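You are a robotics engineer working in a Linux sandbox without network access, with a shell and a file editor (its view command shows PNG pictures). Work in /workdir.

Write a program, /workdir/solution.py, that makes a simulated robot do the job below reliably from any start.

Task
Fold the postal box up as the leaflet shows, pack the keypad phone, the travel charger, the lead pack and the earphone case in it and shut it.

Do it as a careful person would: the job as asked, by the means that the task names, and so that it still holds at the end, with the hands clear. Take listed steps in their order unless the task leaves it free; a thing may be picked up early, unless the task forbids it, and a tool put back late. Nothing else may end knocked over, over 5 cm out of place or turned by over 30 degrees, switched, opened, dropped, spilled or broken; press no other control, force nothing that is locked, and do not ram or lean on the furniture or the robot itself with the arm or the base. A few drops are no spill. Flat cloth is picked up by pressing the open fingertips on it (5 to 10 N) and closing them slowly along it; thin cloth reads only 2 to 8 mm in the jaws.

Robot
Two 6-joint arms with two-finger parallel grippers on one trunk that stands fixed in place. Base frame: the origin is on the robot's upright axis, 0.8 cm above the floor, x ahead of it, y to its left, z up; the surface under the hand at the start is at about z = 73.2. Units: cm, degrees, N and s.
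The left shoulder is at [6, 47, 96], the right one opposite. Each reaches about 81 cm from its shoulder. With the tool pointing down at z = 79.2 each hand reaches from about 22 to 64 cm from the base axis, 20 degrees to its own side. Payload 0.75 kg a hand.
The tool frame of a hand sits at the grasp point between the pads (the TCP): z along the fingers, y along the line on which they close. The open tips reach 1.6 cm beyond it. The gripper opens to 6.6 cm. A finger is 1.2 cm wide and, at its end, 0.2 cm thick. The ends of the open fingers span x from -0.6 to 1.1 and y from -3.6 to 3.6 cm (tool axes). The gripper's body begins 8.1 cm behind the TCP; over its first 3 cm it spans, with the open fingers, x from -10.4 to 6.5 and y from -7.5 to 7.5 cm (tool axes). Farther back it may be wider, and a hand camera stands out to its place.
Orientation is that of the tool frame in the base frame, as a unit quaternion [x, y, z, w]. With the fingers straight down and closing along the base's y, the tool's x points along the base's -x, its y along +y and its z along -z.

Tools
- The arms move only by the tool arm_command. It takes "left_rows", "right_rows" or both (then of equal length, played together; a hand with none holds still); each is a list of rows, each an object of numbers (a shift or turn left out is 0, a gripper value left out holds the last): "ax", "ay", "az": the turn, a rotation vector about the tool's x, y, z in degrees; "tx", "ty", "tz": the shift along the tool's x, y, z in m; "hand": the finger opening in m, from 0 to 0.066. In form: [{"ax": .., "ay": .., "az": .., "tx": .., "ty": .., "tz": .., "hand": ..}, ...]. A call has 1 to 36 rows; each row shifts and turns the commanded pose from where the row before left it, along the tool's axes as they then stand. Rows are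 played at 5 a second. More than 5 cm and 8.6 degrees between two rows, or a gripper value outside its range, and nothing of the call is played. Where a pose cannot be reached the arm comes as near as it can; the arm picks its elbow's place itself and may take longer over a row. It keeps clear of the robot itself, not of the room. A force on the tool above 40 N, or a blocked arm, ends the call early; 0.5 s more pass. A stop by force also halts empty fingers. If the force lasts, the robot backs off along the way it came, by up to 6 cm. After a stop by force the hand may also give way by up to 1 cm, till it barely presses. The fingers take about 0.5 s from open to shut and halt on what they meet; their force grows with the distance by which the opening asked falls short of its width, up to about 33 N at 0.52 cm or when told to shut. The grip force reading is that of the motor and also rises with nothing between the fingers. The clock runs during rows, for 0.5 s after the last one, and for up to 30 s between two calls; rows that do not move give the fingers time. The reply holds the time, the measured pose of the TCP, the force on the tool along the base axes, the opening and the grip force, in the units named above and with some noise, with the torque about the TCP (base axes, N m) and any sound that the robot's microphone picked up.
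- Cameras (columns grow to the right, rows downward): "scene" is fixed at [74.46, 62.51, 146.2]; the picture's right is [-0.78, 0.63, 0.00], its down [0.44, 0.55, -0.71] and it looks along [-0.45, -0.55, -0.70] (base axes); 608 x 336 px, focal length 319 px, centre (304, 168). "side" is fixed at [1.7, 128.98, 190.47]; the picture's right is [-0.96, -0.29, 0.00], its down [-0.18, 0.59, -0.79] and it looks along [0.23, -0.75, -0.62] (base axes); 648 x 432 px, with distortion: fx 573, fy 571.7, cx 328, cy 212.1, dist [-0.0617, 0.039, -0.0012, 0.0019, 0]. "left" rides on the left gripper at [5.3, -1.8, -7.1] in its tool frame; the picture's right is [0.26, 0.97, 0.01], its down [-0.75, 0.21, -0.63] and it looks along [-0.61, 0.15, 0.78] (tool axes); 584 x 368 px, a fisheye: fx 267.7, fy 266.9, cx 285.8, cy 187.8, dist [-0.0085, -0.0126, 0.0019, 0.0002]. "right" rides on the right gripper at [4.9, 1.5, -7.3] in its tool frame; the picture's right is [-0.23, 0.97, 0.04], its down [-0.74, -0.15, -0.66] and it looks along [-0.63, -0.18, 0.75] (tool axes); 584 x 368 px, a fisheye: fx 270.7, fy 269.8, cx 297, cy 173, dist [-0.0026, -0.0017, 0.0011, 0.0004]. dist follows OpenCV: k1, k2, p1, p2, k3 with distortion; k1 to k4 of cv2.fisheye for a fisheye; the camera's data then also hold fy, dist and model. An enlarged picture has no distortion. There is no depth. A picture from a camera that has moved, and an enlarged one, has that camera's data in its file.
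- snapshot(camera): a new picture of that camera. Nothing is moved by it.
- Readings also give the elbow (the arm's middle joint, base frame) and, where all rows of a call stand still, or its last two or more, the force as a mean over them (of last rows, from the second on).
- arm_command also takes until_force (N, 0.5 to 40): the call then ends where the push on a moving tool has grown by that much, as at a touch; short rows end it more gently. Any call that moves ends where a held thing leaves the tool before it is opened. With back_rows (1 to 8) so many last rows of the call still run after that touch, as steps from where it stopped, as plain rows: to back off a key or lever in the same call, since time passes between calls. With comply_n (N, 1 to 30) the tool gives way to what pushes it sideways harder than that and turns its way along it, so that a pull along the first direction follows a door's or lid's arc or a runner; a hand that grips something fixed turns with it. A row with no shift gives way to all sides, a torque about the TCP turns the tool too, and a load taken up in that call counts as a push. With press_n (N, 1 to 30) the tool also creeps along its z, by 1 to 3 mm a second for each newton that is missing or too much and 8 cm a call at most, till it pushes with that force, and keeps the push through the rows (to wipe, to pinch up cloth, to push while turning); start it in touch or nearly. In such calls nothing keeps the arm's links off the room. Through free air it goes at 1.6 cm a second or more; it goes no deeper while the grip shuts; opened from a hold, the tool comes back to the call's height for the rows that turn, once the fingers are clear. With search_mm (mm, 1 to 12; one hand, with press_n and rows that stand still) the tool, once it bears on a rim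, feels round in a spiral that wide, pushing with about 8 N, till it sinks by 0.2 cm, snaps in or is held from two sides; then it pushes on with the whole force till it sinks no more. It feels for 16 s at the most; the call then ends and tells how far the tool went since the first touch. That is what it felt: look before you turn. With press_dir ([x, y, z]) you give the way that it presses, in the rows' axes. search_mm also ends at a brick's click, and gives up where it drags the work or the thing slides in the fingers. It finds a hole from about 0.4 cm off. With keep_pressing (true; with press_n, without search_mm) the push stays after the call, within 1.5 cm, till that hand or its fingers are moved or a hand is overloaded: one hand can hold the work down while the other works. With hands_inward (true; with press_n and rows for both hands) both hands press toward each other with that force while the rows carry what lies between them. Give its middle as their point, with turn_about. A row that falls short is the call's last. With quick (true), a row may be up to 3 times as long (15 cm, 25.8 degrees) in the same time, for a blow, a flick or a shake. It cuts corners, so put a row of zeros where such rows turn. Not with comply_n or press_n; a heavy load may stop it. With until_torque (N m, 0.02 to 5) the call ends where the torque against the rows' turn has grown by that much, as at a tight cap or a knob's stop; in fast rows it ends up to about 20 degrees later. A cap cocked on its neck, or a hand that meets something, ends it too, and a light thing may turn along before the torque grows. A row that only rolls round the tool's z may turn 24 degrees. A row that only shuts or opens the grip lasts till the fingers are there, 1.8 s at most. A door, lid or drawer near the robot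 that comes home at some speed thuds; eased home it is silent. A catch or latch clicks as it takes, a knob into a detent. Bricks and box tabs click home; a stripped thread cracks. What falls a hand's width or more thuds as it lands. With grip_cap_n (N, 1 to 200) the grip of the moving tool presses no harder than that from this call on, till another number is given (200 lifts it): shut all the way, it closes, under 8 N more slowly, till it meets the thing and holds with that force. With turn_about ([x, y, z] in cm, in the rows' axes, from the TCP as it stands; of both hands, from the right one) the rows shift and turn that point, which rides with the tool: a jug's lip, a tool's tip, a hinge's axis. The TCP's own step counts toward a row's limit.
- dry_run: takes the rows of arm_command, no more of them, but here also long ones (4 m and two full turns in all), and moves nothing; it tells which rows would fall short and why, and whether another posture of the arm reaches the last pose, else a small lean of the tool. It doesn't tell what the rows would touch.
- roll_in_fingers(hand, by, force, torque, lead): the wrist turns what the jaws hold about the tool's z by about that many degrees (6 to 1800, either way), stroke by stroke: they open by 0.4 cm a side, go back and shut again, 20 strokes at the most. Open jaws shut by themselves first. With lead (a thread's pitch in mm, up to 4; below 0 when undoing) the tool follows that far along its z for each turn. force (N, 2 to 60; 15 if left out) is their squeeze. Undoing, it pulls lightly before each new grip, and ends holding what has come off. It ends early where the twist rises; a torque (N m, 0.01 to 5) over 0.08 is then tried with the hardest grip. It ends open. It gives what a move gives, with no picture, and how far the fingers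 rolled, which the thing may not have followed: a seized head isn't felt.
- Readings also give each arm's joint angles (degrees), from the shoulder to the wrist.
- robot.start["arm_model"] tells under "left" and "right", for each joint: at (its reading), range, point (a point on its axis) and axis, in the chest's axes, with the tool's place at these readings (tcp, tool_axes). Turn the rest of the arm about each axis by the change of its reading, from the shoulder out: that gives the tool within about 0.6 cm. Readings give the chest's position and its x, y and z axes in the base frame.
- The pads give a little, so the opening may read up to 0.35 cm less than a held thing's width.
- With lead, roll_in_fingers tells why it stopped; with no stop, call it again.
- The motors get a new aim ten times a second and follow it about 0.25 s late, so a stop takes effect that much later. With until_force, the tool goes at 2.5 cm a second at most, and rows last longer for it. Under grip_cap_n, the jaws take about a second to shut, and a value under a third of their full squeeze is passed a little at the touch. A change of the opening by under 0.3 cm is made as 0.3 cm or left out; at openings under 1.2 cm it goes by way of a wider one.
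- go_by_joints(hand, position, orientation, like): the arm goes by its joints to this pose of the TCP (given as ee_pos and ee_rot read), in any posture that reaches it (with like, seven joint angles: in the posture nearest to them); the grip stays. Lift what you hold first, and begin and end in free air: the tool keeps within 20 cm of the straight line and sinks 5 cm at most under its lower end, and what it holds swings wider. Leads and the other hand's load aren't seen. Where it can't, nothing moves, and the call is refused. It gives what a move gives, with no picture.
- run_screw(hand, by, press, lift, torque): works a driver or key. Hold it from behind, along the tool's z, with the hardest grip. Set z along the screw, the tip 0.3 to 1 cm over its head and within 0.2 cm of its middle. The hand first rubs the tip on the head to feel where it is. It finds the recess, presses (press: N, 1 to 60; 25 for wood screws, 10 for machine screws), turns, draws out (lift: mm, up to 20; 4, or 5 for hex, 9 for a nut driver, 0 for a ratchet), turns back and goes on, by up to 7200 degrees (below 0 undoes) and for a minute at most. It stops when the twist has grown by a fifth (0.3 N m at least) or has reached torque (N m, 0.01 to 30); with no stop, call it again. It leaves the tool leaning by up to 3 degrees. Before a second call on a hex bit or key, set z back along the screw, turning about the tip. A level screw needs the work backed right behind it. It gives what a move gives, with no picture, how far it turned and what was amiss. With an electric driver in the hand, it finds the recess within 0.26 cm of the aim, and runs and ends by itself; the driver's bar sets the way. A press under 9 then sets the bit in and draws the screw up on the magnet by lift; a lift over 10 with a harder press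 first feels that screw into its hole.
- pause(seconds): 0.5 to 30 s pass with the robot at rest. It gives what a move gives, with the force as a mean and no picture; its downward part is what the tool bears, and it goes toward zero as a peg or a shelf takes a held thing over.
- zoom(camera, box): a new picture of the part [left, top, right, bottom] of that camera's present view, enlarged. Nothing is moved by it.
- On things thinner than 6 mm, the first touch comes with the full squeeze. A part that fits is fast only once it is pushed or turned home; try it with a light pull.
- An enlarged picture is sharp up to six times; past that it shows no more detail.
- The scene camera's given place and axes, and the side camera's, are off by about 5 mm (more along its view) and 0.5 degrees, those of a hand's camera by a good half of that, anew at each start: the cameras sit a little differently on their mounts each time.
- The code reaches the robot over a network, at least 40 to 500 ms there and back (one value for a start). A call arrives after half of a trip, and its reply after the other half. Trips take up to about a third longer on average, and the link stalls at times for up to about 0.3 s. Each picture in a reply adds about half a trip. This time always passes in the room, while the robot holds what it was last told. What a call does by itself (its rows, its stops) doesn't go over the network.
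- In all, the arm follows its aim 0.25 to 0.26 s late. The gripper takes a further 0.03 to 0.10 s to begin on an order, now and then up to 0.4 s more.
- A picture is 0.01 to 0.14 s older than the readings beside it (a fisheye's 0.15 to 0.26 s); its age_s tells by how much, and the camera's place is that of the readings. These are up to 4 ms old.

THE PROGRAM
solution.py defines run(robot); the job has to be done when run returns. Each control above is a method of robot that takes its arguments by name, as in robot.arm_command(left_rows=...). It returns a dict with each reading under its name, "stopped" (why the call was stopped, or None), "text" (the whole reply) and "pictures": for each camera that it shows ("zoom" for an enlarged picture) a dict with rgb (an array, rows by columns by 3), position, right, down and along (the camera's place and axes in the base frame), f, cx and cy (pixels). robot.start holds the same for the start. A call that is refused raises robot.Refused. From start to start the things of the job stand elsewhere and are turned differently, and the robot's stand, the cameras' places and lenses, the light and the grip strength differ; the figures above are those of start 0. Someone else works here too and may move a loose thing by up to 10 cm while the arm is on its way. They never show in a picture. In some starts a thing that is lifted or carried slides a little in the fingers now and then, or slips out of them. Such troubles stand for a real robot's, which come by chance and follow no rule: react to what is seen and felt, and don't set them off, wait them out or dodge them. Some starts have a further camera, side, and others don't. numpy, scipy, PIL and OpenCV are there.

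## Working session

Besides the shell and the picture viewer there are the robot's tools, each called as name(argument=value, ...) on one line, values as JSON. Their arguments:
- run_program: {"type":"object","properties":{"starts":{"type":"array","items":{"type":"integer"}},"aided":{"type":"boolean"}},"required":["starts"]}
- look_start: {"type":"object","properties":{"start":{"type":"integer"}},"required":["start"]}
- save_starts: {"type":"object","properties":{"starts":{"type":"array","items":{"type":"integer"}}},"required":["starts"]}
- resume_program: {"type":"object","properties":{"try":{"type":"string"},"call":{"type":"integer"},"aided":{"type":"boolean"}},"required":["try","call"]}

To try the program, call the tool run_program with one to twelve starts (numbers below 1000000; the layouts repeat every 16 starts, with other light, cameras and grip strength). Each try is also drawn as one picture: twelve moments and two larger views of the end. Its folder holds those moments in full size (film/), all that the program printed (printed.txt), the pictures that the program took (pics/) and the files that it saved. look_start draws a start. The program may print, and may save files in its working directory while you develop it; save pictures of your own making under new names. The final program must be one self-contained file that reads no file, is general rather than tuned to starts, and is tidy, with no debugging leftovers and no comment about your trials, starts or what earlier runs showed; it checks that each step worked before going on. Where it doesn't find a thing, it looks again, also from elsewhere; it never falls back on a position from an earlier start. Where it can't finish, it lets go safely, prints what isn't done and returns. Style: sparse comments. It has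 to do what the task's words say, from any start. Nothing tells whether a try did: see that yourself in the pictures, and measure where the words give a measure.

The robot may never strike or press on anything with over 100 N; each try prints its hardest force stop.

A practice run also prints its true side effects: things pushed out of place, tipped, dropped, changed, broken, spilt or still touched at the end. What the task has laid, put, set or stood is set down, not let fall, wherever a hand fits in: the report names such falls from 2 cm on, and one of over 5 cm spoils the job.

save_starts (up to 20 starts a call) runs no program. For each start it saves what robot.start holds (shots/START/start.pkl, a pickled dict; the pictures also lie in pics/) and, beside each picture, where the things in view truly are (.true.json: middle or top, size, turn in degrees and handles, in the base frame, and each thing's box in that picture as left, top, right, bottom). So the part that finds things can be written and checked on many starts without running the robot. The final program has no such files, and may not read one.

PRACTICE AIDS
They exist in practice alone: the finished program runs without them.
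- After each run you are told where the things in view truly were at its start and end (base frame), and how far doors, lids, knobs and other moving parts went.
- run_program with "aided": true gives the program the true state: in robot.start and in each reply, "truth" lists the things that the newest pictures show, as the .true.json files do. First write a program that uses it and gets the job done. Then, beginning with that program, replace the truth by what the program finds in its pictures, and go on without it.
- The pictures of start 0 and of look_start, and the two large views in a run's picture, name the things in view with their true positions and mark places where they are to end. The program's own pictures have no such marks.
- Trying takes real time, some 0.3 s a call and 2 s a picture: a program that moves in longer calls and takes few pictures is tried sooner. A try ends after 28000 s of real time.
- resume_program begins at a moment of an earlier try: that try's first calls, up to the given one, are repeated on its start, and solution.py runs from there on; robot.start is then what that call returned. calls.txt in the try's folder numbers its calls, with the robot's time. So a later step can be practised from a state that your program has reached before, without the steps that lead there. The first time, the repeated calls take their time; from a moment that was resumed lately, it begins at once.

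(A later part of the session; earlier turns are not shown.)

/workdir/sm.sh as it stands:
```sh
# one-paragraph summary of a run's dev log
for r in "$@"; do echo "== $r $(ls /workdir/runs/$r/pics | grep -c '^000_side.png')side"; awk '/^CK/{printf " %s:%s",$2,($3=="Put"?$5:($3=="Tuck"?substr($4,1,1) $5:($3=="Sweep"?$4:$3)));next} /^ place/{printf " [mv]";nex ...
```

run_program(starts=[168,169,170,171,172,173,174,175], aided=true)

```text
start 168: the program ran to its end; ended at 1990 s after 1060 calls; force stops 0; side effects: none; picture: runs/102_start168/film.png
truly, at the start (base frame, cm): postal box middle [45.3, -1.3, 74.0], turned 169.0 degrees; keypad phone middle [45.3, 33.3, 74.7], turned -114.0 degrees; postal box inside top [45.3, -1.5, 74.1], turned 169.0 degrees; travel charger middle [44.3, -48.1, 75.0], turned 9.0 degrees; lead pack middle [31.8, -44.2, 74.9], turned -13.0 degrees; earphone case middle [62.4, 26.5, 74.9], turned 24.0 degrees; postal box right lid wing middle [28.8, -20.5, 74.0], turned to 0.0 degrees (shut 90.0, open 0.0); postal box right back ear middle [29.9, -9.6, 74.0], turned to 0.0 degrees (shut 90.0, open 0.0); postal box lid middle [41.2, -22.6, 74.0], turned to 0.0 degrees (shut 90.0, open 0.0); postal box back wall middle [43.2, -12.2, 74.0], turned to -0.0 degrees (shut 90.0, open 0.0); postal box right front ear middle [34.1, 12.3, 74.0], turned to -0.0 degrees (shut 90.0, open 0.0); postal box right side middle [31.9, 1.3, 74.0], turned to 0.0 degrees (shut 90.0, open 0.0); postal box lid flap middle [39.3, -32.6, 74.0], turned to 0.0 degrees (shut 90.0, open 0.0); postal box left lid wing middle [53.5, -25.3, 74.0], turned to 0.0 degrees (shut 90.0, open 0.0); postal box front wall middle [47.4, 9.6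, 74.0], turned to -0.0 degrees (shut 90.0, open 0.0); postal box left back ear middle [56.6, -14.7, 74.0], turned to 0.0 degrees (shut 90.0, open 0.0)
truly, at the end (base frame, cm): postal box middle [46.1, -10.6, 74.0], turned 170.0 degrees; keypad phone middle [49.0, -15.5, 75.0], turned 80.0 degrees; postal box inside top [46.1, -10.8, 74.1], turned 170.0 degrees; travel charger middle [41.9, -6.4, 75.3], turned -100.0 degrees; lead pack middle [51.2, -8.8, 75.2], turned -100.0 degrees; earphone case middle [39.4, -13.0, 75.2], turned -10.0 degrees; postal box right back ear middle [36.3, -17.3, 76.4], turned to 91.2 degrees (shut 90.0, open 0.0); postal box back wall middle [44.6, -19.2, 76.4], turned to 88.8 degrees (shut 90.0, open 0.0); postal box left back ear middle [52.9, -20.3, 76.4], turned to 89.5 degrees (shut 90.0, open 0.0); postal box right lid wing middle [35.4, -9.1, 76.6], turned to 87.9 degrees (shut 90.0, open 0.0); postal box lid middle [46.0, -11.2, 78.5], turned to 93.5 degrees (shut 90.0, open 0.0); postal box right side middle [35.1, -8.7, 76.4], turned to 89.6 degrees (shut 90.0, open 0.0); postal box left lid wing middle [56.5, -12.9, 76.6], turned to 91.8 degrees (shut 90.0, open 0.0); postal box left side middle [57.1, -12.6, 76.4], turned to 90.0 degrees (shut 90.0, open 0.0); postal box right front ear middle [39.4, -1.0, 76.4], turned to 89.6 degrees (shut 90.0, open 0.0); postal box wall top middle [47.5, -2.4, 78.9], turned to 79.3 degrees (shut 90.0, open 0.0)
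truly, parts that move: postal box right lid wing turns from 90 (shut) to 0 (open) degrees: 0 at the start, 0 to 167.3 on the way, 87.9 at the end; postal box right back ear turns from 90 (shut) to 0 (open) degrees: 0 at the start, -78.3 to 170.7 on the way, 91.2 at the end; postal box lid turns from 90 (shut) to 0 (open) degrees: 0 at the start, -0.4 to 93.5 on the way, 93.5 at the end; postal box back wall turns from 90 (shut) to 0 (open) degrees: -0 at the start, -0.4 to 90.7 on the way, 88.8 at the end; postal box right front ear turns from 90 (shut) to 0 (open) degrees: -0 at the start, -78.3 to 172 on the way, 89.6 at the end; postal box right side turns from 90 (shut) to 0 (open) degrees: 0 at the start, 0 to 160.9 on the way, 89.6 at the end; postal box lid flap turns from 90 (shut) to 0 (open) degrees: 0 at the start, 0 to 124.5 on the way, 86.5 at the end; postal box left lid wing turns from 90 (shut) to 0 (open) degrees: 0 at the start, 0 to 168.9 on the way, 91.8 at the end

start 169: the program ran to its end; ended at 1842 s after 957 calls; force stops 0; side effects: none; picture: runs/102_start169/film.png
truly, at the start (base frame, cm): postal box middle [32.4, 2.6, 74.9], turned -164.0 degrees; keypad phone middle [37.2, -42.5, 75.6], turned -108.0 degrees; postal box inside top [32.5, 2.4, 75.1], turned -164.0 degrees; travel charger middle [55.5, -36.1, 75.8], turned 128.0 degrees; lead pack middle [26.9, 40.3, 75.9], turned -109.0 degrees; earphone case middle [42.4, 24.5, 75.8], turned 56.0 degrees; postal box lid middle [38.5, -18.3, 74.9], turned to 0.0 degrees (shut 90.0, open 0.0); postal box lid flap middle [41.3, -28.1, 74.9], turned to 0.0 degrees (shut 90.0, open 0.0); postal box right lid wing middle [26.5, -22.1, 74.9], turned to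 0.0 degrees (shut 90.0, open 0.0); postal box front wall middle [29.3, 13.3, 74.9], turned to -0.0 degrees (shut 90.0, open 0.0); postal box wall top middle [28.6, 15.9, 74.9], turned to -0.0 degrees (shut 90.0, open 0.0); postal box back wall middle [35.5, -8.1, 74.9], turned to -0.0 degrees (shut 90.0, open 0.0); postal box inner wall middle [27.8, 18.6, 74.9], turned to -0.0 degrees (shut 90.0, open 0.0); postal box left front ear middle [42.4, 17.2, 74.9], turned to -0.0 degrees (shut 90.0, open 0.0); postal box left lid wing middle [50.7, -15.1, 74.9], turned to 0.0 degrees (shut 90.0, open 0.0); postal box left side middle [45.5, 6.4, 74.9], turned to 0.0 degrees (shut 90.0, open 0.0)
truly, at the end (base frame, cm): postal box middle [33.3, 3.3, 74.9], turned 175.0 degrees; keypad phone middle [36.7, -1.3, 75.9], turned -95.0 degrees; postal box inside top [33.3, 3.1, 75.1], turned 175.0 degrees; travel charger middle [28.6, 7.0, 76.1], turned -97.0 degrees; lead pack middle [38.3, 5.7, 76.2], turned -95.0 degrees; earphone case middle [27.1, 0.7, 76.1], turned -6.0 degrees; postal box wall top middle [34.1, 11.6, 79.9], turned to 80.6 degrees (shut 90.0, open 0.0); postal box front wall middle [34.1, 12.0, 77.4], turned to 89.5 degrees (shut 90.0, open 0.0); postal box inner wall middle [34.1, 11.2, 77.5], turned to 98.4 degrees (shut 90.0, open 0.0); postal box lid flap middle [34.0, 10.8, 77.4], turned to 86.0 degrees (shut 90.0, open 0.0); postal box left front ear middle [42.3, 10.9, 77.4], turned to 89.6 degrees (shut 90.0, open 0.0); postal box back wall middle [32.5, -5.4, 77.4], turned to 87.5 degrees (shut 90.0, open 0.0); postal box left back ear middle [41.0, -5.8, 77.4], turned to 89.4 degrees (shut 90.0, open 0.0); postal box lid middle [33.3, 2.6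, 79.7], turned to 93.8 degrees (shut 90.0, open 0.0); postal box right side middle [22.3, 4.3, 77.4], turned to 91.5 degrees (shut 90.0, open 0.0); postal box right back ear middle [24.3, -4.2, 77.3], turned to 89.5 degrees (shut 90.0, open 0.0)
truly, parts that move: postal box lid turns from 90 (shut) to 0 (open) degrees: 0 at the start, -0.4 to 93.8 on the way, 93.8 at the end; postal box lid flap turns from 90 (shut) to 0 (open) degrees: 0 at the start, 0 to 129.7 on the way, 86 at the end; postal box right lid wing turns from 90 (shut) to 0 (open) degrees: 0 at the start, 0 to 168.5 on the way, 92.9 at the end; postal box front wall turns from 90 (shut) to 0 (open) degrees: -0 at the start, -0 to 90.8 on the way, 89.5 at the end; postal box wall top turns from 90 (shut) to 0 (open) degrees: -0 at the start, -0.4 to 97.9 on the way, 80.6 at the end; postal box back wall turns from 90 (shut) to 0 (open) degrees: -0 at the start, -1 to 90.5 on the way, 87.5 at the end; postal box inner wall turns from 90 (shut) to 0 (open) degrees: -0 at the start, -0.2 to 110.3 on the way, 98.4 at the end; postal box left front ear turns from 90 (shut) to 0 (open) degrees: -0 at the start, -78.9 to 165 on the way, 89.6 at the end

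start 170: the program ran to its end; ended at 1432 s after 934 calls; force stops 0; side effects: none; picture: runs/102_start170/film.png
truly, at the start (base frame, cm): postal box middle [41.3, 9.3, 73.8], turned -175.0 degrees; keypad phone middle [30.0, 34.4, 74.4], turned 60.0 degrees; postal box inside top [41.3, 9.1, 73.9], turned -175.0 degrees; travel charger middle [53.8, -35.7, 74.7], turned 140.0 degrees; lead pack middle [40.4, -37.0, 74.7], turned 15.0 degrees; earphone case middle [43.9, 41.1, 74.7], turned -177.0 degrees; postal box inner wall middle [39.9, 25.9, 73.8], turned to -0.0 degrees (shut 90.0, open 0.0); postal box wall top middle [40.1, 23.1, 73.8], turned to -0.0 degrees (shut 90.0, open 0.0); postal box front wall middle [40.4, 20.4, 73.8], turned to -0.0 degrees (shut 90.0, open 0.0); postal box left front ear middle [53.9, 21.6, 73.8], turned to -0.0 degrees (shut 90.0, open 0.0); postal box right lid wing middle [30.5, -13.7, 73.8], turned to 0.0 degrees (shut 90.0, open 0.0); postal box right back ear middle [28.6, -2.9, 73.8], turned to 0.0 degrees (shut 90.0, open 0.0); postal box back wall middle [42.2, -1.8, 73.8], turned to -0.0 degrees (shut 90.0, open 0.0); postal box lid middle [43.0, -12.4, 73.8], turned to 0.0 degrees (shut 90.0, open 0.0); postal box right front ear middle [26.8, 19.4, 73.8], turned to -0.0 degrees (shut 90.0, open 0.0); postal box left side middle [54.8, 10.4, 73.8], turned to 0.0 degrees (shut 90.0, open 0.0)
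truly, at the end (base frame, cm): postal box middle [41.0, -3.2, 73.8], turned -147.0 degrees; keypad phone middle [46.8, -4.5, 74.7], turned -57.0 degrees; postal box inside top [41.1, -3.3, 73.9], turned -147.0 degrees; travel charger middle [34.7, -3.3, 75.0], turned 123.0 degrees; lead pack middle [43.1, 1.3, 75.0], turned -58.0 degrees; earphone case middle [38.0, -9.3, 75.0], turned 33.0 degrees; postal box right lid wing middle [32.2, -9.3, 76.6], turned to 88.9 degrees (shut 90.0, open 0.0); postal box right side middle [31.6, -9.2, 76.2], turned to 89.5 degrees (shut 90.0, open 0.0); postal box back wall middle [45.8, -10.6, 76.2], turned to 87.5 degrees (shut 90.0, open 0.0); postal box left front ear middle [43.5, 8.3, 76.2], turned to 89.6 degrees (shut 90.0, open 0.0); postal box wall top middle [36.6, 3.9, 78.7], turned to 79.4 degrees (shut 90.0, open 0.0); postal box front wall middle [36.4, 4.2, 76.2], turned to 89.5 degrees (shut 90.0, open 0.0); postal box lid middle [41.4, -3.8, 78.5], turned to 93.7 degrees (shut 90.0, open 0.0); postal box inner wall middle [36.8, 3.6, 76.4], turned to 99.6 degrees (shut 90.0, open 0.0); postal box lid flap middle [37.0, 3.2, 76.3], turned to 86.0 degrees (shut 90.0, open 0.0); postal box right front ear middle [29.6, -0.6, 76.3], turned to 89.6 degrees (shut 90.0, open 0.0)
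truly, parts that move: postal box inner wall turns from 90 (shut) to 0 (open) degrees: -0 at the start, -0 to 104.8 on the way, 99.6 at the end; postal box wall top turns from 90 (shut) to 0 (open) degrees: -0 at the start, -0 to 98.1 on the way, 79.4 at the end; postal box front wall turns from 90 (shut) to 0 (open) degrees: -0 at the start, -0 to 90.8 on the way, 89.5 at the end; postal box left front ear turns from 90 (shut) to 0 (open) degrees: -0 at the start, -78.9 to 166.6 on the way, 89.6 at the end; postal box right lid wing turns from 90 (shut) to 0 (open) degrees: 0 at the start, 0 to 167.2 on the way, 88.9 at the end; postal box right back ear turns from 90 (shut) to 0 (open) degrees: 0 at the start, -77.5 to 168.3 on the way, 89.4 at the end; postal box back wall turns from 90 (shut) to 0 (open) degrees: -0 at the start, -0.3 to 90.6 on the way, 87.5 at the end; postal box lid turns from 90 (shut) to 0 (open) degrees: 0 at the start, -0.4 to 93.7 on the way, 93.7 at the end

start 171: the program ran to its end; ended at 1514 s after 953 calls; force stops 0; side effects: none; picture: runs/102_start171/film.png
truly, at the start (base frame, cm): postal box middle [37.9, -7.6, 74.4], turned 158.0 degrees; keypad phone middle [38.1, 38.3, 75.1], turned 170.0 degrees; postal box inside top [37.8, -7.7, 74.6], turned 158.0 degrees; travel charger middle [52.7, -32.0, 75.4], turned -142.0 degrees; lead pack middle [38.7, -49.0, 75.2], turned -4.0 degrees; earphone case middle [62.9, 24.4, 75.4], turned -156.0 degrees; postal box right front ear middle [29.6, 8.0, 74.4], turned to -0.0 degrees (shut 90.0, open 0.0); postal box right side middle [25.3, -2.4, 74.4], turned to 0.0 degrees (shut 90.0, open 0.0); postal box right back ear middle [21.1, -12.7, 74.4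], turned to 0.0 degrees (shut 90.0, open 0.0); postal box back wall middle [33.6, -17.9, 74.4], turned to -0.0 degrees (shut 90.0, open 0.0); postal box front wall middle [42.1, 2.7, 74.4], turned to -0.0 degrees (shut 90.0, open 0.0); postal box wall top middle [43.2, 5.3, 74.4], turned to -0.0 degrees (shut 90.0, open 0.0); postal box inner wall middle [44.2, 7.8, 74.4], turned to -0.0 degrees (shut 90.0, open 0.0); postal box right lid wing middle [17.8, -23.2, 74.4], turned to 0.0 degrees (shut 90.0, open 0.0); postal box lid middle [29.6, -27.7, 74.4], turned to 0.0 degrees (shut 90.0, open 0.0); postal box left back ear middle [46.2, -23.0, 74.4], turned to 0.0 degrees (shut 90.0, open 0.0)
truly, at the end (base frame, cm): postal box middle [44.8, -7.2, 74.4], turned 159.0 degrees; keypad phone middle [47.0, -12.7, 75.4], turned -111.0 degrees; travel charger middle [40.9, -2.4, 75.7], turned 69.0 degrees; lead pack middle [49.5, -6.2, 75.5], turned -111.0 degrees; earphone case middle [38.2, -8.5, 75.7], turned -21.0 degrees; postal box back wall middle [41.6, -15.4, 76.9], turned to 87.6 degrees (shut 90.0, open 0.0); postal box right back ear middle [33.9, -11.9, 76.9], turned to 89.4 degrees (shut 90.0, open 0.0); postal box left back ear middle [49.6, -18.0, 76.9], turned to 89.5 degrees (shut 90.0, open 0.0); postal box lid middle [44.6, -7.9, 79.0], turned to 94.7 degrees (shut 90.0, open 0.0); postal box right lid wing middle [34.7, -3.7, 77.1], turned to 89.4 degrees (shut 90.0, open 0.0); postal box right side middle [34.4, -3.1, 76.9], turned to 89.6 degrees (shut 90.0, open 0.0); postal box left lid wing middle [54.6, -11.5, 77.1], turned to 90.9 degrees (shut 90.0, open 0.0); postal box left side middle [55.2, -11.3, 76.9], turned to 90.6 degrees (shut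 90.0, open 0.0); postal box wall top middle [47.9, 0.6, 79.4], turned to 80.3 degrees (shut 90.0, open 0.0); postal box front wall middle [48.0, 0.9, 76.9], turned to 89.5 degrees (shut 90.0, open 0.0); postal box inner wall middle [47.7, 0.2, 77.1], turned to 98.7 degrees (shut 90.0, open 0.0)
truly, parts that move: postal box right front ear turns from 90 (shut) to 0 (open) degrees: -0 at the start, -75.9 to 168.5 on the way, 89.6 at the end; postal box right side turns from 90 (shut) to 0 (open) degrees: 0 at the start, 0 to 161.4 on the way, 89.6 at the end; postal box right back ear turns from 90 (shut) to 0 (open) degrees: 0 at the start, -78.9 to 172 on the way, 89.4 at the end; postal box back wall turns from 90 (shut) to 0 (open) degrees: -0 at the start, -0.1 to 91.3 on the way, 87.6 at the end; postal box front wall turns from 90 (shut) to 0 (open) degrees: -0 at the start, -0 to 90.9 on the way, 89.5 at the end; postal box wall top turns from 90 (shut) to 0 (open) degrees: -0 at the start, -0 to 98.6 on the way, 80.3 at the end; postal box inner wall turns from 90 (shut) to 0 (open) degrees: -0 at the start, -0 to 110.9 on the way, 98.7 at the end; postal box right lid wing turns from 90 (shut) to 0 (open) degrees: 0 at the start, 0 to 168.5 on the way, 89.4 at the end

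start 172: the program ran to its end; ended at 1817 s after 1138 calls; force stops 0; side effects: none; picture: runs/102_start172/film.png
truly, at the start (base frame, cm): postal box middle [42.2, -2.1, 73.6], turned -176.0 degrees; keypad phone middle [43.6, 25.2, 74.2], turned 86.0 degrees; postal box inside top [42.2, -2.2, 73.7], turned -176.0 degrees; travel charger middle [47.7, -45.6, 74.5], turned 55.0 degrees; lead pack middle [63.3, 21.8, 74.5], turned -115.0 degrees; earphone case middle [59.1, -34.2, 74.4], turned -70.0 degrees; postal box back wall middle [42.9, -13.2, 73.6], turned to -0.0 degrees (shut 90.0, open 0.0); postal box lid middle [43.5, -23.7, 73.6], turned to 0.0 degrees (shut 90.0, open 0.0); postal box right back ear middle [29.3, -13.9, 73.6], turned to 0.0 degrees (shut 90.0, open 0.0); postal box right lid wing middle [31.0, -24.8, 73.6], turned to 0.0 degrees (shut 90.0, open 0.0); postal box right front ear middle [27.9, 8.3, 73.6], turned to -0.0 degrees (shut 90.0, open 0.0); postal box front wall middle [41.5, 9.1, 73.6], turned to -0.0 degrees (shut 90.0, open 0.0); postal box wall top middle [41.3, 11.8, 73.6], turned to -0.0 degrees (shut 90.0, open 0.0); postal box inner wall middle [41.2, 14.6, 73.6], turned to -0.0 degrees (shut 90.0, open 0.0); postal box right side middle [28.6, -2.9, 73.6], turned to 0.0 degrees (shut 90.0, open 0.0); postal box lid flap middle [44.2, -33.9, 73.6], turned to 0.0 degrees (shut 90.0, open 0.0)
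truly, at the end (base frame, cm): postal box middle [44.7, -1.5, 73.6], turned 177.0 degrees; keypad phone middle [48.3, -5.5, 74.5], turned -90.0 degrees; postal box inside top [44.7, -1.7, 73.7], turned 177.0 degrees; travel charger middle [39.7, 2.2, 74.8], turned -93.0 degrees; lead pack middle [49.4, 1.7, 74.8], turned -90.0 degrees; earphone case middle [38.4, -4.9, 74.7], turned -1.0 degrees; postal box right back ear middle [35.9, -9.4, 76.0], turned to 89.9 degrees (shut 90.0, open 0.0); postal box back wall middle [44.3, -10.3, 76.0], turned to 87.6 degrees (shut 90.0, open 0.0); postal box wall top middle [45.0, 6.8, 78.5], turned to 80.1 degrees (shut 90.0, open 0.0); postal box front wall middle [45.1, 7.2, 76.0], turned to 89.5 degrees (shut 90.0, open 0.0); postal box inner wall middle [45.0, 6.5, 76.2], turned to 98.9 degrees (shut 90.0, open 0.0); postal box lid flap middle [45.0, 6.0, 76.0], turned to 85.8 degrees (shut 90.0, open 0.0); postal box left back ear middle [52.7, -10.2, 76.0], turned to 89.7 degrees (shut 90.0, open 0.0); postal box right lid wing middle [34.0, -1.5, 76.3], turned to 91.7 degrees (shut 90.0, open 0.0); postal box lid middle [44.7, -2.2, 78.2], turned to 94.0 degrees (shut 90.0, open 0.0); postal box right side middle [33.5, -1.0, 76.0], turned to 89.6 degrees (shut 90.0, open 0.0)
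truly, parts that move: postal box back wall turns from 90 (shut) to 0 (open) degrees: -0 at the start, -0.1 to 90.6 on the way, 87.6 at the end; postal box lid turns from 90 (shut) to 0 (open) degrees: 0 at the start, -0.4 to 94 on the way, 94 at the end; postal box right back ear turns from 90 (shut) to 0 (open) degrees: 0 at the start, -78.9 to 170.6 on the way, 89.9 at the end; postal box right lid wing turns from 90 (shut) to 0 (open) degrees: 0 at the start, 0 to 167.6 on the way, 91.7 at the end; postal box right front ear turns from 90 (shut) to 0 (open) degrees: -0 at the start, -78.9 to 168.4 on the way, 89.6 at the end; postal box front wall turns from 90 (shut) to 0 (open) degrees: -0 at the start, -0 to 90.9 on the way, 89.5 at the end; postal box wall top turns from 90 (shut) to 0 (open) degrees: -0 at the start, -0.1 to 98.9 on the way, 80.1 at the end; postal box inner wall turns from 90 (shut) to 0 (open) degrees: -0 at the start, -0 to 110.5 on the way, 98.9 at the end

start 173: the program ran to its end; ended at 1637 s after 1032 calls; force stops 0; side effects: none; picture: runs/102_start173/film.png
truly, at the start (base frame, cm): postal box middle [38.6, -0.5, 73.7], turned 170.0 degrees; keypad phone middle [32.9, 32.8, 74.4], turned -156.0 degrees; postal box inside top [38.6, -0.7, 73.9], turned 170.0 degrees; travel charger middle [53.8, -32.4, 74.6], turned -40.0 degrees; lead pack middle [43.9, 28.9, 74.5], turned -20.0 degrees; earphone case middle [35.8, -41.4, 74.7], turned 174.0 degrees; postal box back wall middle [36.8, -11.5, 73.7], turned to -0.0 degrees (shut 90.0, open 0.0); postal box lid middle [35.0, -21.9, 73.7], turned to 0.0 degrees (shut 90.0, open 0.0); postal box right back ear middle [23.4, -9.1, 73.7], turned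 to 0.0 degrees (shut 90.0, open 0.0); postal box right lid wing middle [22.5, -20.1, 73.7], turned to 0.0 degrees (shut 90.0, open 0.0); postal box right front ear middle [27.1, 12.9, 73.7], turned to -0.0 degrees (shut 90.0, open 0.0); postal box wall top middle [41.0, 13.2, 73.7], turned to -0.0 degrees (shut 90.0, open 0.0); postal box front wall middle [40.5, 10.5, 73.7], turned to -0.0 degrees (shut 90.0, open 0.0); postal box inner wall middle [41.4, 15.9, 73.7], turned to -0.0 degrees (shut 90.0, open 0.0); postal box right side middle [25.2, 1.8, 73.7], turned to 0.0 degrees (shut 90.0, open 0.0); postal box left back ear middle [50.2, -13.7, 73.7], turned to 0.0 degrees (shut 90.0, open 0.0)
truly, at the end (base frame, cm): postal box middle [36.0, 2.8, 73.7], turned 175.0 degrees; keypad phone middle [39.6, -2.0, 74.7], turned -95.0 degrees; postal box inside top [36.0, 2.6, 73.9], turned 175.0 degrees; travel charger middle [31.5, 6.6, 74.9], turned 86.0 degrees; lead pack middle [40.7, 4.9, 74.8], turned 85.0 degrees; earphone case middle [29.8, -0.6, 75.0], turned 175.0 degrees; postal box wall top middle [36.7, 11.1, 78.7], turned to 79.9 degrees (shut 90.0, open 0.0); postal box front wall middle [36.8, 11.4, 76.2], turned to 89.5 degrees (shut 90.0, open 0.0); postal box inner wall middle [36.7, 10.7, 76.4], turned to 99.2 degrees (shut 90.0, open 0.0); postal box lid flap middle [36.7, 10.3, 76.0], turned to 85.0 degrees (shut 90.0, open 0.0); postal box back wall middle [35.3, -6.0, 76.2], turned to 87.6 degrees (shut 90.0, open 0.0); postal box right back ear middle [27.0, -4.8, 76.2], turned to 89.5 degrees (shut 90.0, open 0.0); postal box left back ear middle [43.7, -6.2, 76.1], turned to 89.5 degrees (shut 90.0, open 0.0); postal box right side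 middle [24.9, 3.7, 76.2], turned to 89.6 degrees (shut 90.0, open 0.0); postal box lid middle [36.0, 2.1, 78.3], turned to 94.8 degrees (shut 90.0, open 0.0); postal box right lid wing middle [25.3, 3.2, 76.4], turned to 88.3 degrees (shut 90.0, open 0.0)
truly, parts that move: postal box back wall turns from 90 (shut) to 0 (open) degrees: -0 at the start, -1.1 to 90.5 on the way, 87.6 at the end; postal box lid turns from 90 (shut) to 0 (open) degrees: 0 at the start, -0.4 to 94.8 on the way, 94.8 at the end; postal box right back ear turns from 90 (shut) to 0 (open) degrees: 0 at the start, -78.2 to 170.3 on the way, 89.5 at the end; postal box right lid wing turns from 90 (shut) to 0 (open) degrees: 0 at the start, 0 to 169.3 on the way, 88.3 at the end; postal box right front ear turns from 90 (shut) to 0 (open) degrees: -0 at the start, -78.2 to 171.5 on the way, 89.6 at the end; postal box wall top turns from 90 (shut) to 0 (open) degrees: -0 at the start, -0.1 to 98.6 on the way, 79.9 at the end; postal box front wall turns from 90 (shut) to 0 (open) degrees: -0 at the start, -0 to 90.9 on the way, 89.5 at the end; postal box inner wall turns from 90 (shut) to 0 (open) degrees: -0 at the start, -0 to 111.4 on the way, 99.2 at the end

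start 174: the program ran to its end; ended at 1588 s after 1052 calls; force stops 0; side effects: none; picture: runs/102_start174/film.png
truly, at the start (base frame, cm): postal box middle [47.6, 4.5, 73.5], turned 165.0 degrees; keypad phone middle [43.6, 33.7, 74.2], turned 157.0 degrees; postal box inside top [47.6, 4.3, 73.6], turned 165.0 degrees; travel charger middle [32.0, -36.0, 74.5], turned -7.0 degrees; lead pack middle [55.1, 33.1, 74.3], turned 44.0 degrees; earphone case middle [56.2, -37.5, 74.5], turned 32.0 degrees; postal box lid middle [41.9, -16.5, 73.5], turned to 0.0 degrees (shut 90.0, open 0.0); postal box back wall middle [44.7, -6.3, 73.5], turned to -0.0 degrees (shut 90.0, open 0.0); postal box right lid wing middle [29.7, -13.5, 73.5], turned to 0.0 degrees (shut 90.0, open 0.0); postal box right back ear middle [31.6, -2.6, 73.5], turned to 0.0 degrees (shut 90.0, open 0.0); postal box lid flap middle [39.2, -26.3, 73.5], turned to 0.0 degrees (shut 90.0, open 0.0); postal box left lid wing middle [54.0, -20.1, 73.5], turned to 0.0 degrees (shut 90.0, open 0.0); postal box left back ear middle [57.8, -9.8, 73.5], turned to 0.0 degrees (shut 90.0, open 0.0); postal box right front ear middle [37.5, 18.9, 73.5], turned to -0.0 degrees (shut 90.0, open 0.0); postal box right side middle [34.5, 8.1, 73.5], turned to 0.0 degrees (shut 90.0, open 0.0); postal box left side middle [60.8, 0.9, 73.5], turned to 0.0 degrees (shut 90.0, open 0.0)
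truly, at the end (base frame, cm): postal box middle [43.2, -1.1, 73.5], turned 180.0 degrees; keypad phone middle [47.1, -5.1, 74.5], turned -89.0 degrees; postal box inside top [43.2, -1.3, 73.6], turned 180.0 degrees; travel charger middle [38.1, 2.1, 74.8], turned -90.0 degrees; lead pack middle [47.9, 2.1, 74.6], turned 90.0 degrees; earphone case middle [37.1, -4.7, 74.8], turned 180.0 degrees; postal box right back ear middle [34.8, -9.4, 76.0], turned to 89.4 degrees (shut 90.0, open 0.0); postal box back wall middle [43.2, -9.8, 76.0], turned to 87.5 degrees (shut 90.0, open 0.0); postal box right front ear middle [35.1, 7.3, 76.0], turned to 89.6 degrees (shut 90.0, open 0.0); postal box wall top middle [43.3, 7.3, 78.5], turned to 80.9 degrees (shut 90.0, open 0.0); postal box front wall middle [43.3, 7.6, 76.0], turned to 89.5 degrees (shut 90.0, open 0.0); postal box inner wall middle [43.3, 6.9, 76.1], turned to 98.2 degrees (shut 90.0, open 0.0); postal box lid flap middle [43.3, 6.4, 76.0], turned to 85.8 degrees (shut 90.0, open 0.0); postal box left back ear middle [51.6, -9.5, 75.9], turned to 89.4 degrees (shut 90.0, open 0.0); postal box right lid wing middle [32.7, -1.4, 76.3], turned to 95.5 degrees (shut 90.0, open 0.0); postal box left front ear middle [51.5, 7.2, 76.0], turned to 89.6 degrees (shut 90.0, open 0.0)
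truly, parts that move: postal box lid turns from 90 (shut) to 0 (open) degrees: 0 at the start, -0.4 to 93.9 on the way, 93.9 at the end; postal box back wall turns from 90 (shut) to 0 (open) degrees: -0 at the start, -0.1 to 91.4 on the way, 87.5 at the end; postal box right lid wing turns from 90 (shut) to 0 (open) degrees: 0 at the start, 0 to 172 on the way, 95.5 at the end; postal box right back ear turns from 90 (shut) to 0 (open) degrees: 0 at the start, -78.9 to 171.4 on the way, 89.4 at the end; postal box lid flap turns from 90 (shut) to 0 (open) degrees: 0 at the start, 0 to 127.7 on the way, 85.8 at the end; postal box left lid wing turns from 90 (shut) to 0 (open) degrees: 0 at the start, 0 to 170.8 on the way, 89.6 at the end; postal box left back ear turns from 90 (shut) to 0 (open) degrees: 0 at the start, -78.9 to 165.3 on the way, 89.4 at the end; postal box right front ear turns from 90 (shut) to 0 (open) degrees: -0 at the start, -78.9 to 169.2 on the way, 89.6 at the end

start 175: the program ran to its end; ended at 1858 s after 1044 calls; force stops 0; side effects: none; picture: runs/102_start175/film.png
truly, at the start (base frame, cm): postal box middle [41.8, 1.7, 73.6], turned -175.0 degrees; keypad phone middle [50.8, -39.0, 74.3], turned 10.0 degrees; postal box inside top [41.8, 1.6, 73.8], turned -175.0 degrees; travel charger middle [63.0, -38.6, 74.5], turned -13.0 degrees; lead pack middle [32.0, 31.6, 74.4], turned 36.0 degrees; earphone case middle [43.0, 35.3, 74.5], turned 10.0 degrees; postal box front wall middle [40.8, 12.8, 73.6], turned to -0.0 degrees (shut 90.0, open 0.0); postal box wall top middle [40.6, 15.6, 73.6], turned to -0.0 degrees (shut 90.0, open 0.0); postal box inner wall middle [40.3, 18.3, 73.6], turned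 to -0.0 degrees (shut 90.0, open 0.0); postal box right front ear middle [27.2, 11.8, 73.6], turned to -0.0 degrees (shut 90.0, open 0.0); postal box left front ear middle [54.3, 14.1, 73.6], turned to -0.0 degrees (shut 90.0, open 0.0); postal box right side middle [28.2, 0.6, 73.6], turned to 0.0 degrees (shut 90.0, open 0.0); postal box left side middle [55.3, 2.9, 73.6], turned to 0.0 degrees (shut 90.0, open 0.0); postal box right back ear middle [29.2, -10.5, 73.6], turned to 0.0 degrees (shut 90.0, open 0.0); postal box right lid wing middle [31.1, -21.3, 73.6], turned to 0.0 degrees (shut 90.0, open 0.0); postal box back wall middle [42.7, -9.3, 73.6], turned to -0.0 degrees (shut 90.0, open 0.0)
truly, at the end (base frame, cm): postal box middle [44.1, -4.2, 73.6], turned -12.0 degrees; keypad phone middle [41.2, 0.7, 74.6], turned -103.0 degrees; postal box inside top [44.1, -4.0, 73.8], turned -12.0 degrees; travel charger middle [48.5, -9.1, 74.8], turned -102.0 degrees; lead pack middle [39.2, -6.1, 74.7], turned 78.0 degrees; earphone case middle [50.6, -1.9, 74.8], turned -12.0 degrees; postal box wall top middle [42.3, -12.4, 78.6], turned to 80.7 degrees (shut 90.0, open 0.0); postal box front wall middle [42.2, -12.7, 76.1], turned to 89.5 degrees (shut 90.0, open 0.0); postal box left front ear middle [34.3, -10.6, 76.1], turned to 89.6 degrees (shut 90.0, open 0.0); postal box inner wall middle [42.4, -12.0, 76.2], turned to 98.3 degrees (shut 90.0, open 0.0); postal box lid flap middle [42.5, -11.5, 75.9], turned to 85.0 degrees (shut 90.0, open 0.0); postal box right front ear middle [50.3, -14.1, 76.1], turned to 89.6 degrees (shut 90.0, open 0.0); postal box left back ear middle [37.6, 5.7, 76.1], turned to 89.4 degrees (shut 90.0, open 0.0);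 postal box lid middle [44.2, -3.5, 78.2], turned to 94.7 degrees (shut 90.0, open 0.0); postal box left side middle [33.2, -1.8, 76.1], turned to 90.0 degrees (shut 90.0, open 0.0); postal box left lid wing middle [33.7, -1.5, 76.3], turned to 89.4 degrees (shut 90.0, open 0.0)
truly, parts that move: postal box front wall turns from 90 (shut) to 0 (open) degrees: -0 at the start, -0 to 90.8 on the way, 89.5 at the end; postal box wall top turns from 90 (shut) to 0 (open) degrees: -0 at the start, -0.6 to 98.4 on the way, 80.7 at the end; postal box inner wall turns from 90 (shut) to 0 (open) degrees: -0 at the start, -0.4 to 111.1 on the way, 98.3 at the end; postal box right front ear turns from 90 (shut) to 0 (open) degrees: -0 at the start, -78.4 to 169.4 on the way, 89.6 at the end; postal box left front ear turns from 90 (shut) to 0 (open) degrees: -0 at the start, -78.9 to 169.1 on the way, 89.6 at the end; postal box right side turns from 90 (shut) to 0 (open) degrees: 0 at the start, 0 to 161.1 on the way, 89.8 at the end; postal box left side turns from 90 (shut) to 0 (open) degrees: 0 at the start, 0 to 161.2 on the way, 90 at the end; postal box right back ear turns from 90 (shut) to 0 (open) degrees: 0 at the start, -78.3 to 168.4 on the way, 89.4 at the end
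```

```bash
cd /workdir; bash sm.sh $(ls runs | grep ^102_); grep -h ZERO runs/102_*/dev.txt | sort | uniq -c
```

```text
== 102_start168 1side
 <<cameras ['scene', 'right', 'left']>> 65:side+ [mv]....... 158:side- [mv]...... 233:bear-.. 261:bear-.. 289:bear+.. 317:fear+.. 344:bear+.. 372:fear- [mv].... 440:side+.. 469:side- [mv].... 517:Roll.... 587:wing+ [mv]..... 649:wing-.... 701:flap... 741:Lid [mv]... ?.. 806:case {the fingers do not get round the earphone case}. 837:case.. 867:phone.. 899:pack [mv].... 956:charger.. ?. 998:Shut...
== 102_start169 1side
 <<cameras ['scene', 'right', 'left']>> 67:side-... 112:side+ [mv]....... 217:bear+ [mv].... 264:bear-.. 292:fear-.. 321:fear+.. 348:side+.. 377:side-.. 407:Roll.... 470:wing+ [mv]..... 556:wing-.... 608:flap [mv]..... 670:Lid.. ?. 715:case.. 747:phone [mv].... 801:pack.. 833:charger [mv].... ?. 900:Shut...
== 102_start170 1side
 <<cameras ['scene', 'right', 'left']>> 65:side+ [mv]...... 147:side- [mv]..... 213:bear+.. 241:fear-.. 269:fear+ [mv].... 317:bear-.. 346:bear-.. 373:side+.. 401:side-.. 430:Roll... 487:wing-... 529:wing+ [mv]...... 604:flap... 642:Lid [mv]..... 708:case.. 741:phone.. 773:pack [mv].... 828:charger... 871:Shut...
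== 102_start171 1side
 <<cameras ['scene', 'right', 'left', 'side']>> 71:side-... 119:side+.... 177:fear+.. 206:bear-.. 236:bear-.. 266:bear+ [mv].... 320:fear- [mv].... 373:side+.. 404:side-.. 432:Roll... 492:wing-.... 547:wing+ [mv]..... 618:flap.... 671:Lid... 717:case.. 752:phone.. 786:pack [mv].... 847:charger... 891:Shut...
== 102_start172 1side
 <<cameras ['scene', 'right', 'left']>> 65:side+ [mv]... ? ? ? ? ? ? 150:side+ [mv]....... 242:side- [mv]..... 352:bear+.. 380:bear+.. 407:fear-.. 435:fear+ [mv].... 484:bear-.. 513:bear-.. 541:side+.. 570:side-.. 600:Roll...... 687:wing+ [mv]..... 751:wing-..... 813:flap... 853:Lid... 896:case [mv].... 951:phone.. 982:pack.. 1012:charger [mv]..... 1077:Shut.. ?.
== 102_start173 1side
 <<cameras ['scene', 'right', 'left', 'side']>> 70:side-... 116:side+ [mv]........ 219:bear-.. 248:fear+.. 278:bear+.. 308:fear- [mv].... 362:side+.. 392:side-.. 423:Roll.... 498:wing- [mv]...... 578:wing+..... 645:flap [mv]...... 744:Lid... 790:case.. 825:phone.. 859:pack.. 893:charger [mv]..... 970:Shut...
== 102_start174 1side
 <<cameras ['scene', 'right', 'left']>> 65:side+.... 119:side- [mv]..... 208:bear+.. 236:fear-.. 263:fear+.. 290:bear- [mv].... 338:bear-.. 365:side+.. 394:side-.. 421:Roll... 478:wing+ [mv]..... 541:wing+.. 574:wing+.. 607:wing+.. 641:wing+.. 677:wing-.... 726:flap... 765:Lid... 810:case [mv].... 864:phone.. 896:pack.. 927:charger [mv].... ?. 992:Shut...
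== 102_start175 1side
 <<cameras ['scene', 'right', 'left']>> 65:side+ [mv]...... 148:side- [mv]..... 214:fear-.. 241:bear+.. 268:fear+ [mv].... 315:bear- [mv].... 363:bear-.. 390:side+.. 419:side-.. 448:Roll.... 515:wing-... 557:wing+ [mv]... ?..... 654:flap [mv]..... 715:Lid [mv]..... 776:case [mv].... 831:phone.. 863:pack [mv].... 918:charger [mv]. ?. ?... 987:Shut...
      5   ZERO ('prism', 107, 'find_clutter')
```

```bash
cd /workdir && awk '/def find_clutter/{f=1;print;next} /    def /{f=0} f' src/h_x_survey.py; awk '/^def prism/{f=1} /^def clumps/{f=0} f' src/a_base.py | head -40; grep -E "place|^CK" runs/102_start175/dev.txt | cut -c1-80 | tr '\n' ';'; echo; awk '/^CK 478/{f=1} /^CK 677/{f=0} f' runs/102_start174/dev.txt | grep -E "CK|plan|look|wing\+ 1[6-9]" | cut -c1-150
```

```text
    def find_clutter(self, sights):
        """Other things on the mat look bright from some sides only; within reach, where a false one would hinder, from all."""
        grid, share = self.plan_view(sights, [sight.card + sight.pale for sight in sights])
        known = self.fixtures + self.things() + self.box.solids(None, self.box.place)
        share = cv2.medianBlur(share.reshape(110, -1), 5).ravel() * (distance(known, grid) > 4) * (outside_by(self.top, grid) < -4)
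        for hull in clumps(grid[share > 0.18, :2], 1):
            place, length, width = enclosing(hull, self.table)
            solid = prism(rectangle(-length, length, -width, width) / 2, -12, 12) @ inv(place)
            if width > 6 and share[distance([solid], grid) < 0].max() > np.interp(place[0, 3], (50, 62), (0.9, 0.45)):
                self.fixtures.append(solid)

def prism(outline, low, high):
    """A convex solid as its bounding planes, from an anticlockwise outline."""
    along = np.roll(outline, -1, 0) - outline
    out = unit(vec(along[:, 1], -along[:, 0], 0))
    planes = [[*n, -n[:2] @ p] for n, p in zip(out, outline)] + [[0, 0, 1, -high], [0, 0, -1, low]]
    return np.array(planes + planes[-1:] * (10 - len(planes)))


def distance(solids, pts):
    if not len(solids):
        return np.full(pts.shape[:-1], 99.0)
    planes = np.asarray(solids, np.float32).swapaxes(0, 1)
    flat = np.ones((4, pts[..., 0].size), np.float32)
    flat[:3] = pts.reshape(-1, 3).T
    return (planes.reshape(-1, 4) @ flat).reshape(10, len(solids), -1).max(0).min(0).reshape(pts.shape[:-1])


def blocked(solids, eye, rays, far):
    """Whether rays from a point run into a solid within their lengths."""
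    planes = np.asarray(solids, np.float32).swapaxes(0, 1)
    rate = planes[..., :3] @ rays.T.astype(np.float32) + np.float32(1e-9)
    at = -(planes @ np.float32([*eye, 1]))[..., None] / rate
    return (np.where(rate < 0, at, 0).max(0) < np.where(rate > 0, at, far).min(0).clip(None, far)).any(0)


CK 65 Sweep side+ 171 t=130; place [41.7  1.7] -175.0 -> [43.5  5.3] -156.0 fault 0.0;CK 148 Sweep side- 171 t=274; place [45.6  5.2] -164.0 -> [41.4  6.6] -149.0 fault 0.3;CK 214 Tuck front ear- 169 t=377;CK 241 Tuck back ear+ 169 t=432;CK 268 Tuck front ear+ 169 t=485; place [41.6  6.1] -149.0 -> [44.2  6. ] -172.0 fault 0.0;CK 315 Tuck back ear- 169 t=577; place [44.   5.9] -171.0 -> [43.3  4.3] 176.0 fault 0.0;CK 363 Tuck back ear- 171 t=666;CK 390 Sweep side+ 97 t=701;CK 419 Sweep side- 97 t=753;CK 448 Roll front 163 t=803;CK 515 Sweep wing- 172 t=922;CK 557 Sweep wing+ 172 t=1004; place [44.2  4.4] 175.0 -> [57.  -3.6] 101.0 fault 0.1;CK 654 Sweep flap 122 t=1156; place [57.6 -4.9] 103.0 -> [ 52.5 -18.6] 33.0 fault 0.1;CK 715 Lid back 106 t=1264; place [ 52.4 -18.8] 33.0 -> [ 47.2 -12.2] 16.0 fault 0.0;CK 776 Put earphone case  t=1390; place [ 47.1 -12.5] 16.0 -> [45.4 -1.4] 20.0 fault 0.0;CK 831 Put keypad phone  t=1480;CK 863 Put lead pack  t=1534; place [45.6 -1.6] 20.0 -> [47.9  4.4] -5.0 fault 0.0;CK 918 Put travel charger  t=1623; place [47.9  3.9] -4.0 -> [44.5 -2.6] -12.0 fault 0.0;CK 987 Shut back 152 t=1739;
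CK 478 Sweep wing+ 172 t=742
  look 488 [42.4  2. ] 175.0 d0.18 ag0.89  
  look 500 [51.1 12.5] 155.0 d0.11 ag0.90  
 plan along=0.2 pitch=13.5 lean=-26.8 last_lean=-10.3 spin=180.0 hx=-4.0 hy=22.8 hturn=-60.9 hlean=10.7 hpitch=-21.7 fault=0.0 score=0.1 left
  look 512 [51.2 12.5] 155.0 d0.11 ag0.88  
  look 522 [51.5 12.2] 155.0 d0.12 ag0.91  wing+=7/8
    . 526 wing+ 17/8  e [ 0.3 -0.  -0.3] w 6.6 m0.0  box [-0.  -0.1  0. ] 0 0 
    . 534 wing+ 172/8  e [ 0.1 -0.2 -0.2] w 3.0 m-3.2  box [-0.  -0.1  0. ] 0 0 
  look 541 [51.5 12.1] 155.0 d0.12 ag0.91  wing+=8/8
CK 541 Sweep wing+ 174 t=843
 plan along=-1.2 pitch=9.6 lean=-28.1 last_lean=-12.5 spin=0.0 hx=-3.7 hy=23.9 hturn=-71.5 hlean=7.0 hpitch=-13.2 fault=0.0 score=0.1 left
  look 554 [51.5 12. ] 155.0 d0.20 ag0.92  
    . 559 wing+ 18/8  e [ 0.3 -0.1 -0.3] w 6.6 m0.0  box [-0.1 -0.1  0. ] 0 0 
    . 567 wing+ 174/8  e [ 0.  -0.1 -0.1] w 3.0 m-3.4  box [-0.1 -0.1  0. ] 0 0 
  look 574 [51.5 12.1] 156.0 d0.14 ag0.83  wing+=8/8
CK 574 Sweep wing+ 176 t=892
 plan along=0.1 pitch=6.6 lean=-27.9 last_lean=-12.1 spin=180.0 hx=-3.0 hy=23.1 hturn=-146.2 hlean=13.8 hpitch=12.8 fault=0.0 score=0.1 left
  look 587 [51.6 12. ] 155.0 d0.07 ag0.91  
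    . 592 wing+ 17/7  e [ 0.4 -0.  -0.4] w 6.47 m0.0  box [-0.  -0.1  0. ] 0 0 
    . 600 wing+ 176/9  e [ 0.1  0.  -0.1] w 2.96 m-3.5  box [-0.  -0.1  0. ] 0 0 
  look 607 [51.6 12.1] 155.0 d0.06 ag0.92  wing+=8/9
CK 607 Sweep wing+ 178 t=942
 plan along=-0.3 pitch=7.4 lean=-28.8 last_lean=-13.8 spin=180.0 hx=-5.0 hy=21.1 hturn=-54.8 hlean=4.9 hpitch=-16.4 fault=0.0 score=0.1 left
  look 620 [51.6 12.1] 155.0 d0.05 ag0.92  
    . 625 wing+ 18/7  e [ 0.3 -0.1 -0.3] w 6.6 m0.0  box [-0.1 -0.   0. ] 0 0 
    . 633 wing+ 173/8  e [ 0.1 -0.  -0.1] w 3.04 m-3.6  box [-0.1 -0.   0. ] 0 0 
    . 634 wing+ 178/8  e [ 0.1 -0.  -0.1] w 3.04 m-3.8  box [-0.1 -0.   0. ] 0 0 
  look 641 [51.5 12. ] 156.0 d0.13 ag0.91  wing+=8/8
CK 641 Sweep wing+ 180 t=990
 plan along=0.6 pitch=9.3 lean=-27.8 last_lean=-15.4 spin=180.0 hx=-3.6 hy=23.3 hturn=-56.0 hlean=12.8 hpitch=-16.3 fault=0.0 score=0.2 left
  look 654 [51.5 11.9] 156.0 d0.20 ag0.93  
    . 659 wing+ 18/11  e [ 0.2 -0.  -0.4] w 6.6 m0.0  box [-0.  -0.2  0. ] 0 0 
    . 667 wing+ 175/169  e [-0.5 -0.2  0.2] w 2.98 m0.7  box [-0.2 -0.1  0. ] 0 0 
    . 668 wing+ 180/172  e [-0.5 -0.2  0.3] w 2.96 m1.2  box [-0.2 -0.1  0. ] 0 0 
    . 669 wing+ 180/172  e [-0.5 -0.2  0.3] w 2.99 m2.1  box [-0.2 -0.1  0. ] 0 0 
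    . 670 wing+ 180/172  e [-0.5 -0.2  0.3] w 2.98 m2.9  box [-0.2 -0.1  0. ] 0 0 
  look 677 [51.6 11.8] 156.0 d0.10 ag0.95  wing+=96/96
```

```bash
cd /workdir && awk '/^CK 65/{f=1} /^CK 242/{f=0} f' runs/102_start172/dev.txt | cut -c1-170 | head -40
```

```text
CK 65 Sweep side+ 171 t=117
 place [42.  -2.1] -177.0 -> [44.3 -4.6] 165.0 fault 0.1
  look 85 [42. -2.] -177.0 d0.03 ag0.93  
  look 93 [43.  -3.3] 179.0 d0.04 ag0.85  
 plan along=2.7 pitch=20.4 lean=-21.8 last_lean=-12.5 spin=180.0 hx=-1.5 hy=-2.4 hturn=144.5 hlean=34.8 hpitch=22.9 fault=0.5 score=1.0 left
  look 107 [43.  -3.2] 179.0 d0.07 ag0.84  
    . 112   e [ 0.7 -0.3 -0.4] w 6.61 m0.0  box [0.1 0.  0. ] -1 0 
    . 113 side+ 38/0  e [-5.  -2.9  0.1] w 6.56 m0.0  box [0.1 0.  0. ] -1 0 
    . 114   e [ 0.2 -0.1 -0.1] w 6.56 m0.0  box [0.1 0.  0. ] -1 0 
  look 117 [43.  -3.3] 179.0 d0.06 ag0.86 UNSURE side+=6/0! front ear+=-2/0 back ear+=-2/0
  look 120 [42.9 -3.3] 179.0 d0.03 ag0.88 UNSURE side+=20/0! front ear+=-7/0! back ear+=-2/0
  look 123 [42.9 -3.3] 179.0 d0.03 ag0.88 UNSURE side+=21/0! front ear+=-7/0! back ear+=-2/0
    . 131 side+ 30/0  e [-0.4 -0.2 -0. ] w 6.56 m0.0  box [ 0. -0.  0.] -1 0 
    . 132 side+ 50/0  e [-0. -0. -0.] w 6.56 m-0.3  box [ 0. -0.  0.] -1 0 
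    . 133 side+ 69/0  e [-0.4 -0.   0.3] w 6.56 m-0.3  box [ 0. -0.  0.] -1 0 
    . 134 side+ 89/0  e [-0.5 -0.1  0.3] w 6.56 m-0.9  box [ 0. -0.  0.] -1 0 
    . 135 side+ 108/0  e [-0.3 -0.2  0.2] w 5.03 m-1.4  box [ 0. -0.  0.] -1 0 
    . 136 side+ 127/0  e [-0.6 -0.4  0.1] w 3.26 m-1.7  box [ 0. -0.  0.] -1 0 
    . 137 side+ 147/0  e [-1.8 -1.5 -0.6] w 2.98 m-2.4  box [ 0. -0.  0.] -1 0 
    . 138 side+ 79/0  e [0.1 0.4 0. ] w 6.56 m0.0  box [ 0. -0.  0.] -1 0 
  look 144 [43.  -3.3] 179.0 d0.05 ag0.87 UNSURE side+=0/0 front ear+=1/0 back ear+=-0/0
  look 146 [42.9 -3.3] 179.0 d0.04 ag0.84 UNSURE side+=-1/0 front ear+=2/0 back ear+=1/0
  look 148 [42.9 -3.3] 179.0 d0.02 ag0.81 UNSURE side+=-0/0 front ear+=2/0 back ear+=0/0
CK 150 Sweep side+ 173 t=259
 place [42.9 -3.3] 179.0 -> [45.8 -0.3] 172.0 fault 0.1
  look 170 [43.  -3.3] 179.0 d0.10 ag0.82  
  look 178 [44.8 -1. ] 175.0 d0.06 ag0.89  
 plan along=0.8 pitch=9.5 lean=-27.3 last_lean=-11.1 spin=180.0 hx=-1.2 hy=1.2 hturn=82.7 hlean=-13.8 hpitch=21.0 fault=0.1 score=0.2 left
  look 192 [44.8 -1. ] 175.0 d0.04 ag0.83  
    . 197   e [-0.  -0.2 -0. ] w 6.61 m0.0  box [-0.  0.  0.] 0 0 
    . 198 side+ 38/0  e [-4.9 -2.6  0.6] w 6.56 m0.0  box [-0.3  0.1  0. ] -1 0 
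    . 199   e [-0.  0. -0.] w 6.56 m0.0  box [-0.3  0.1  0. ] -1 0 
  look 202 [45.1 -1.1] 175.0 d0.04 ag0.86  side+=-1/0 front ear+=1/0 back ear+=0/0
    . 206   e [-1.9 -1.1  0. ] w 6.6 m0.0  box [-1.8  0.4  0. ] -4 0 
    . 207 side+ 38/0  e [-5.2 -3.4  0.5] w 6.56 m0.0  box [-1.8  0.4  0. ] -4 0 
    . 208   e [ 0.1 -0.   0.2] w 6.56 m0.0  box [-1.8  0.4  0. ] -4 0 
  look 211 [46.8 -1.6] 171.0 d0.08 ag0.91  side+=-1/0 front ear+=1/0 back ear+=0/0
    . 215   e [-0.3 -0.5 -0.1] w 6.6 m0.0  box [-0.1  0.1  0. ] -1 0 
    . 216 side+ 38/27  e [ 0.2 -0.4 -0.8] w 6.6 m0.0  box [-0.3  0.   0. ] -1 0 
    . 217   e [0.  0.  0.2] w 6.56 m0.0  box [-0.5  0.1  0. ] -2 0 
```

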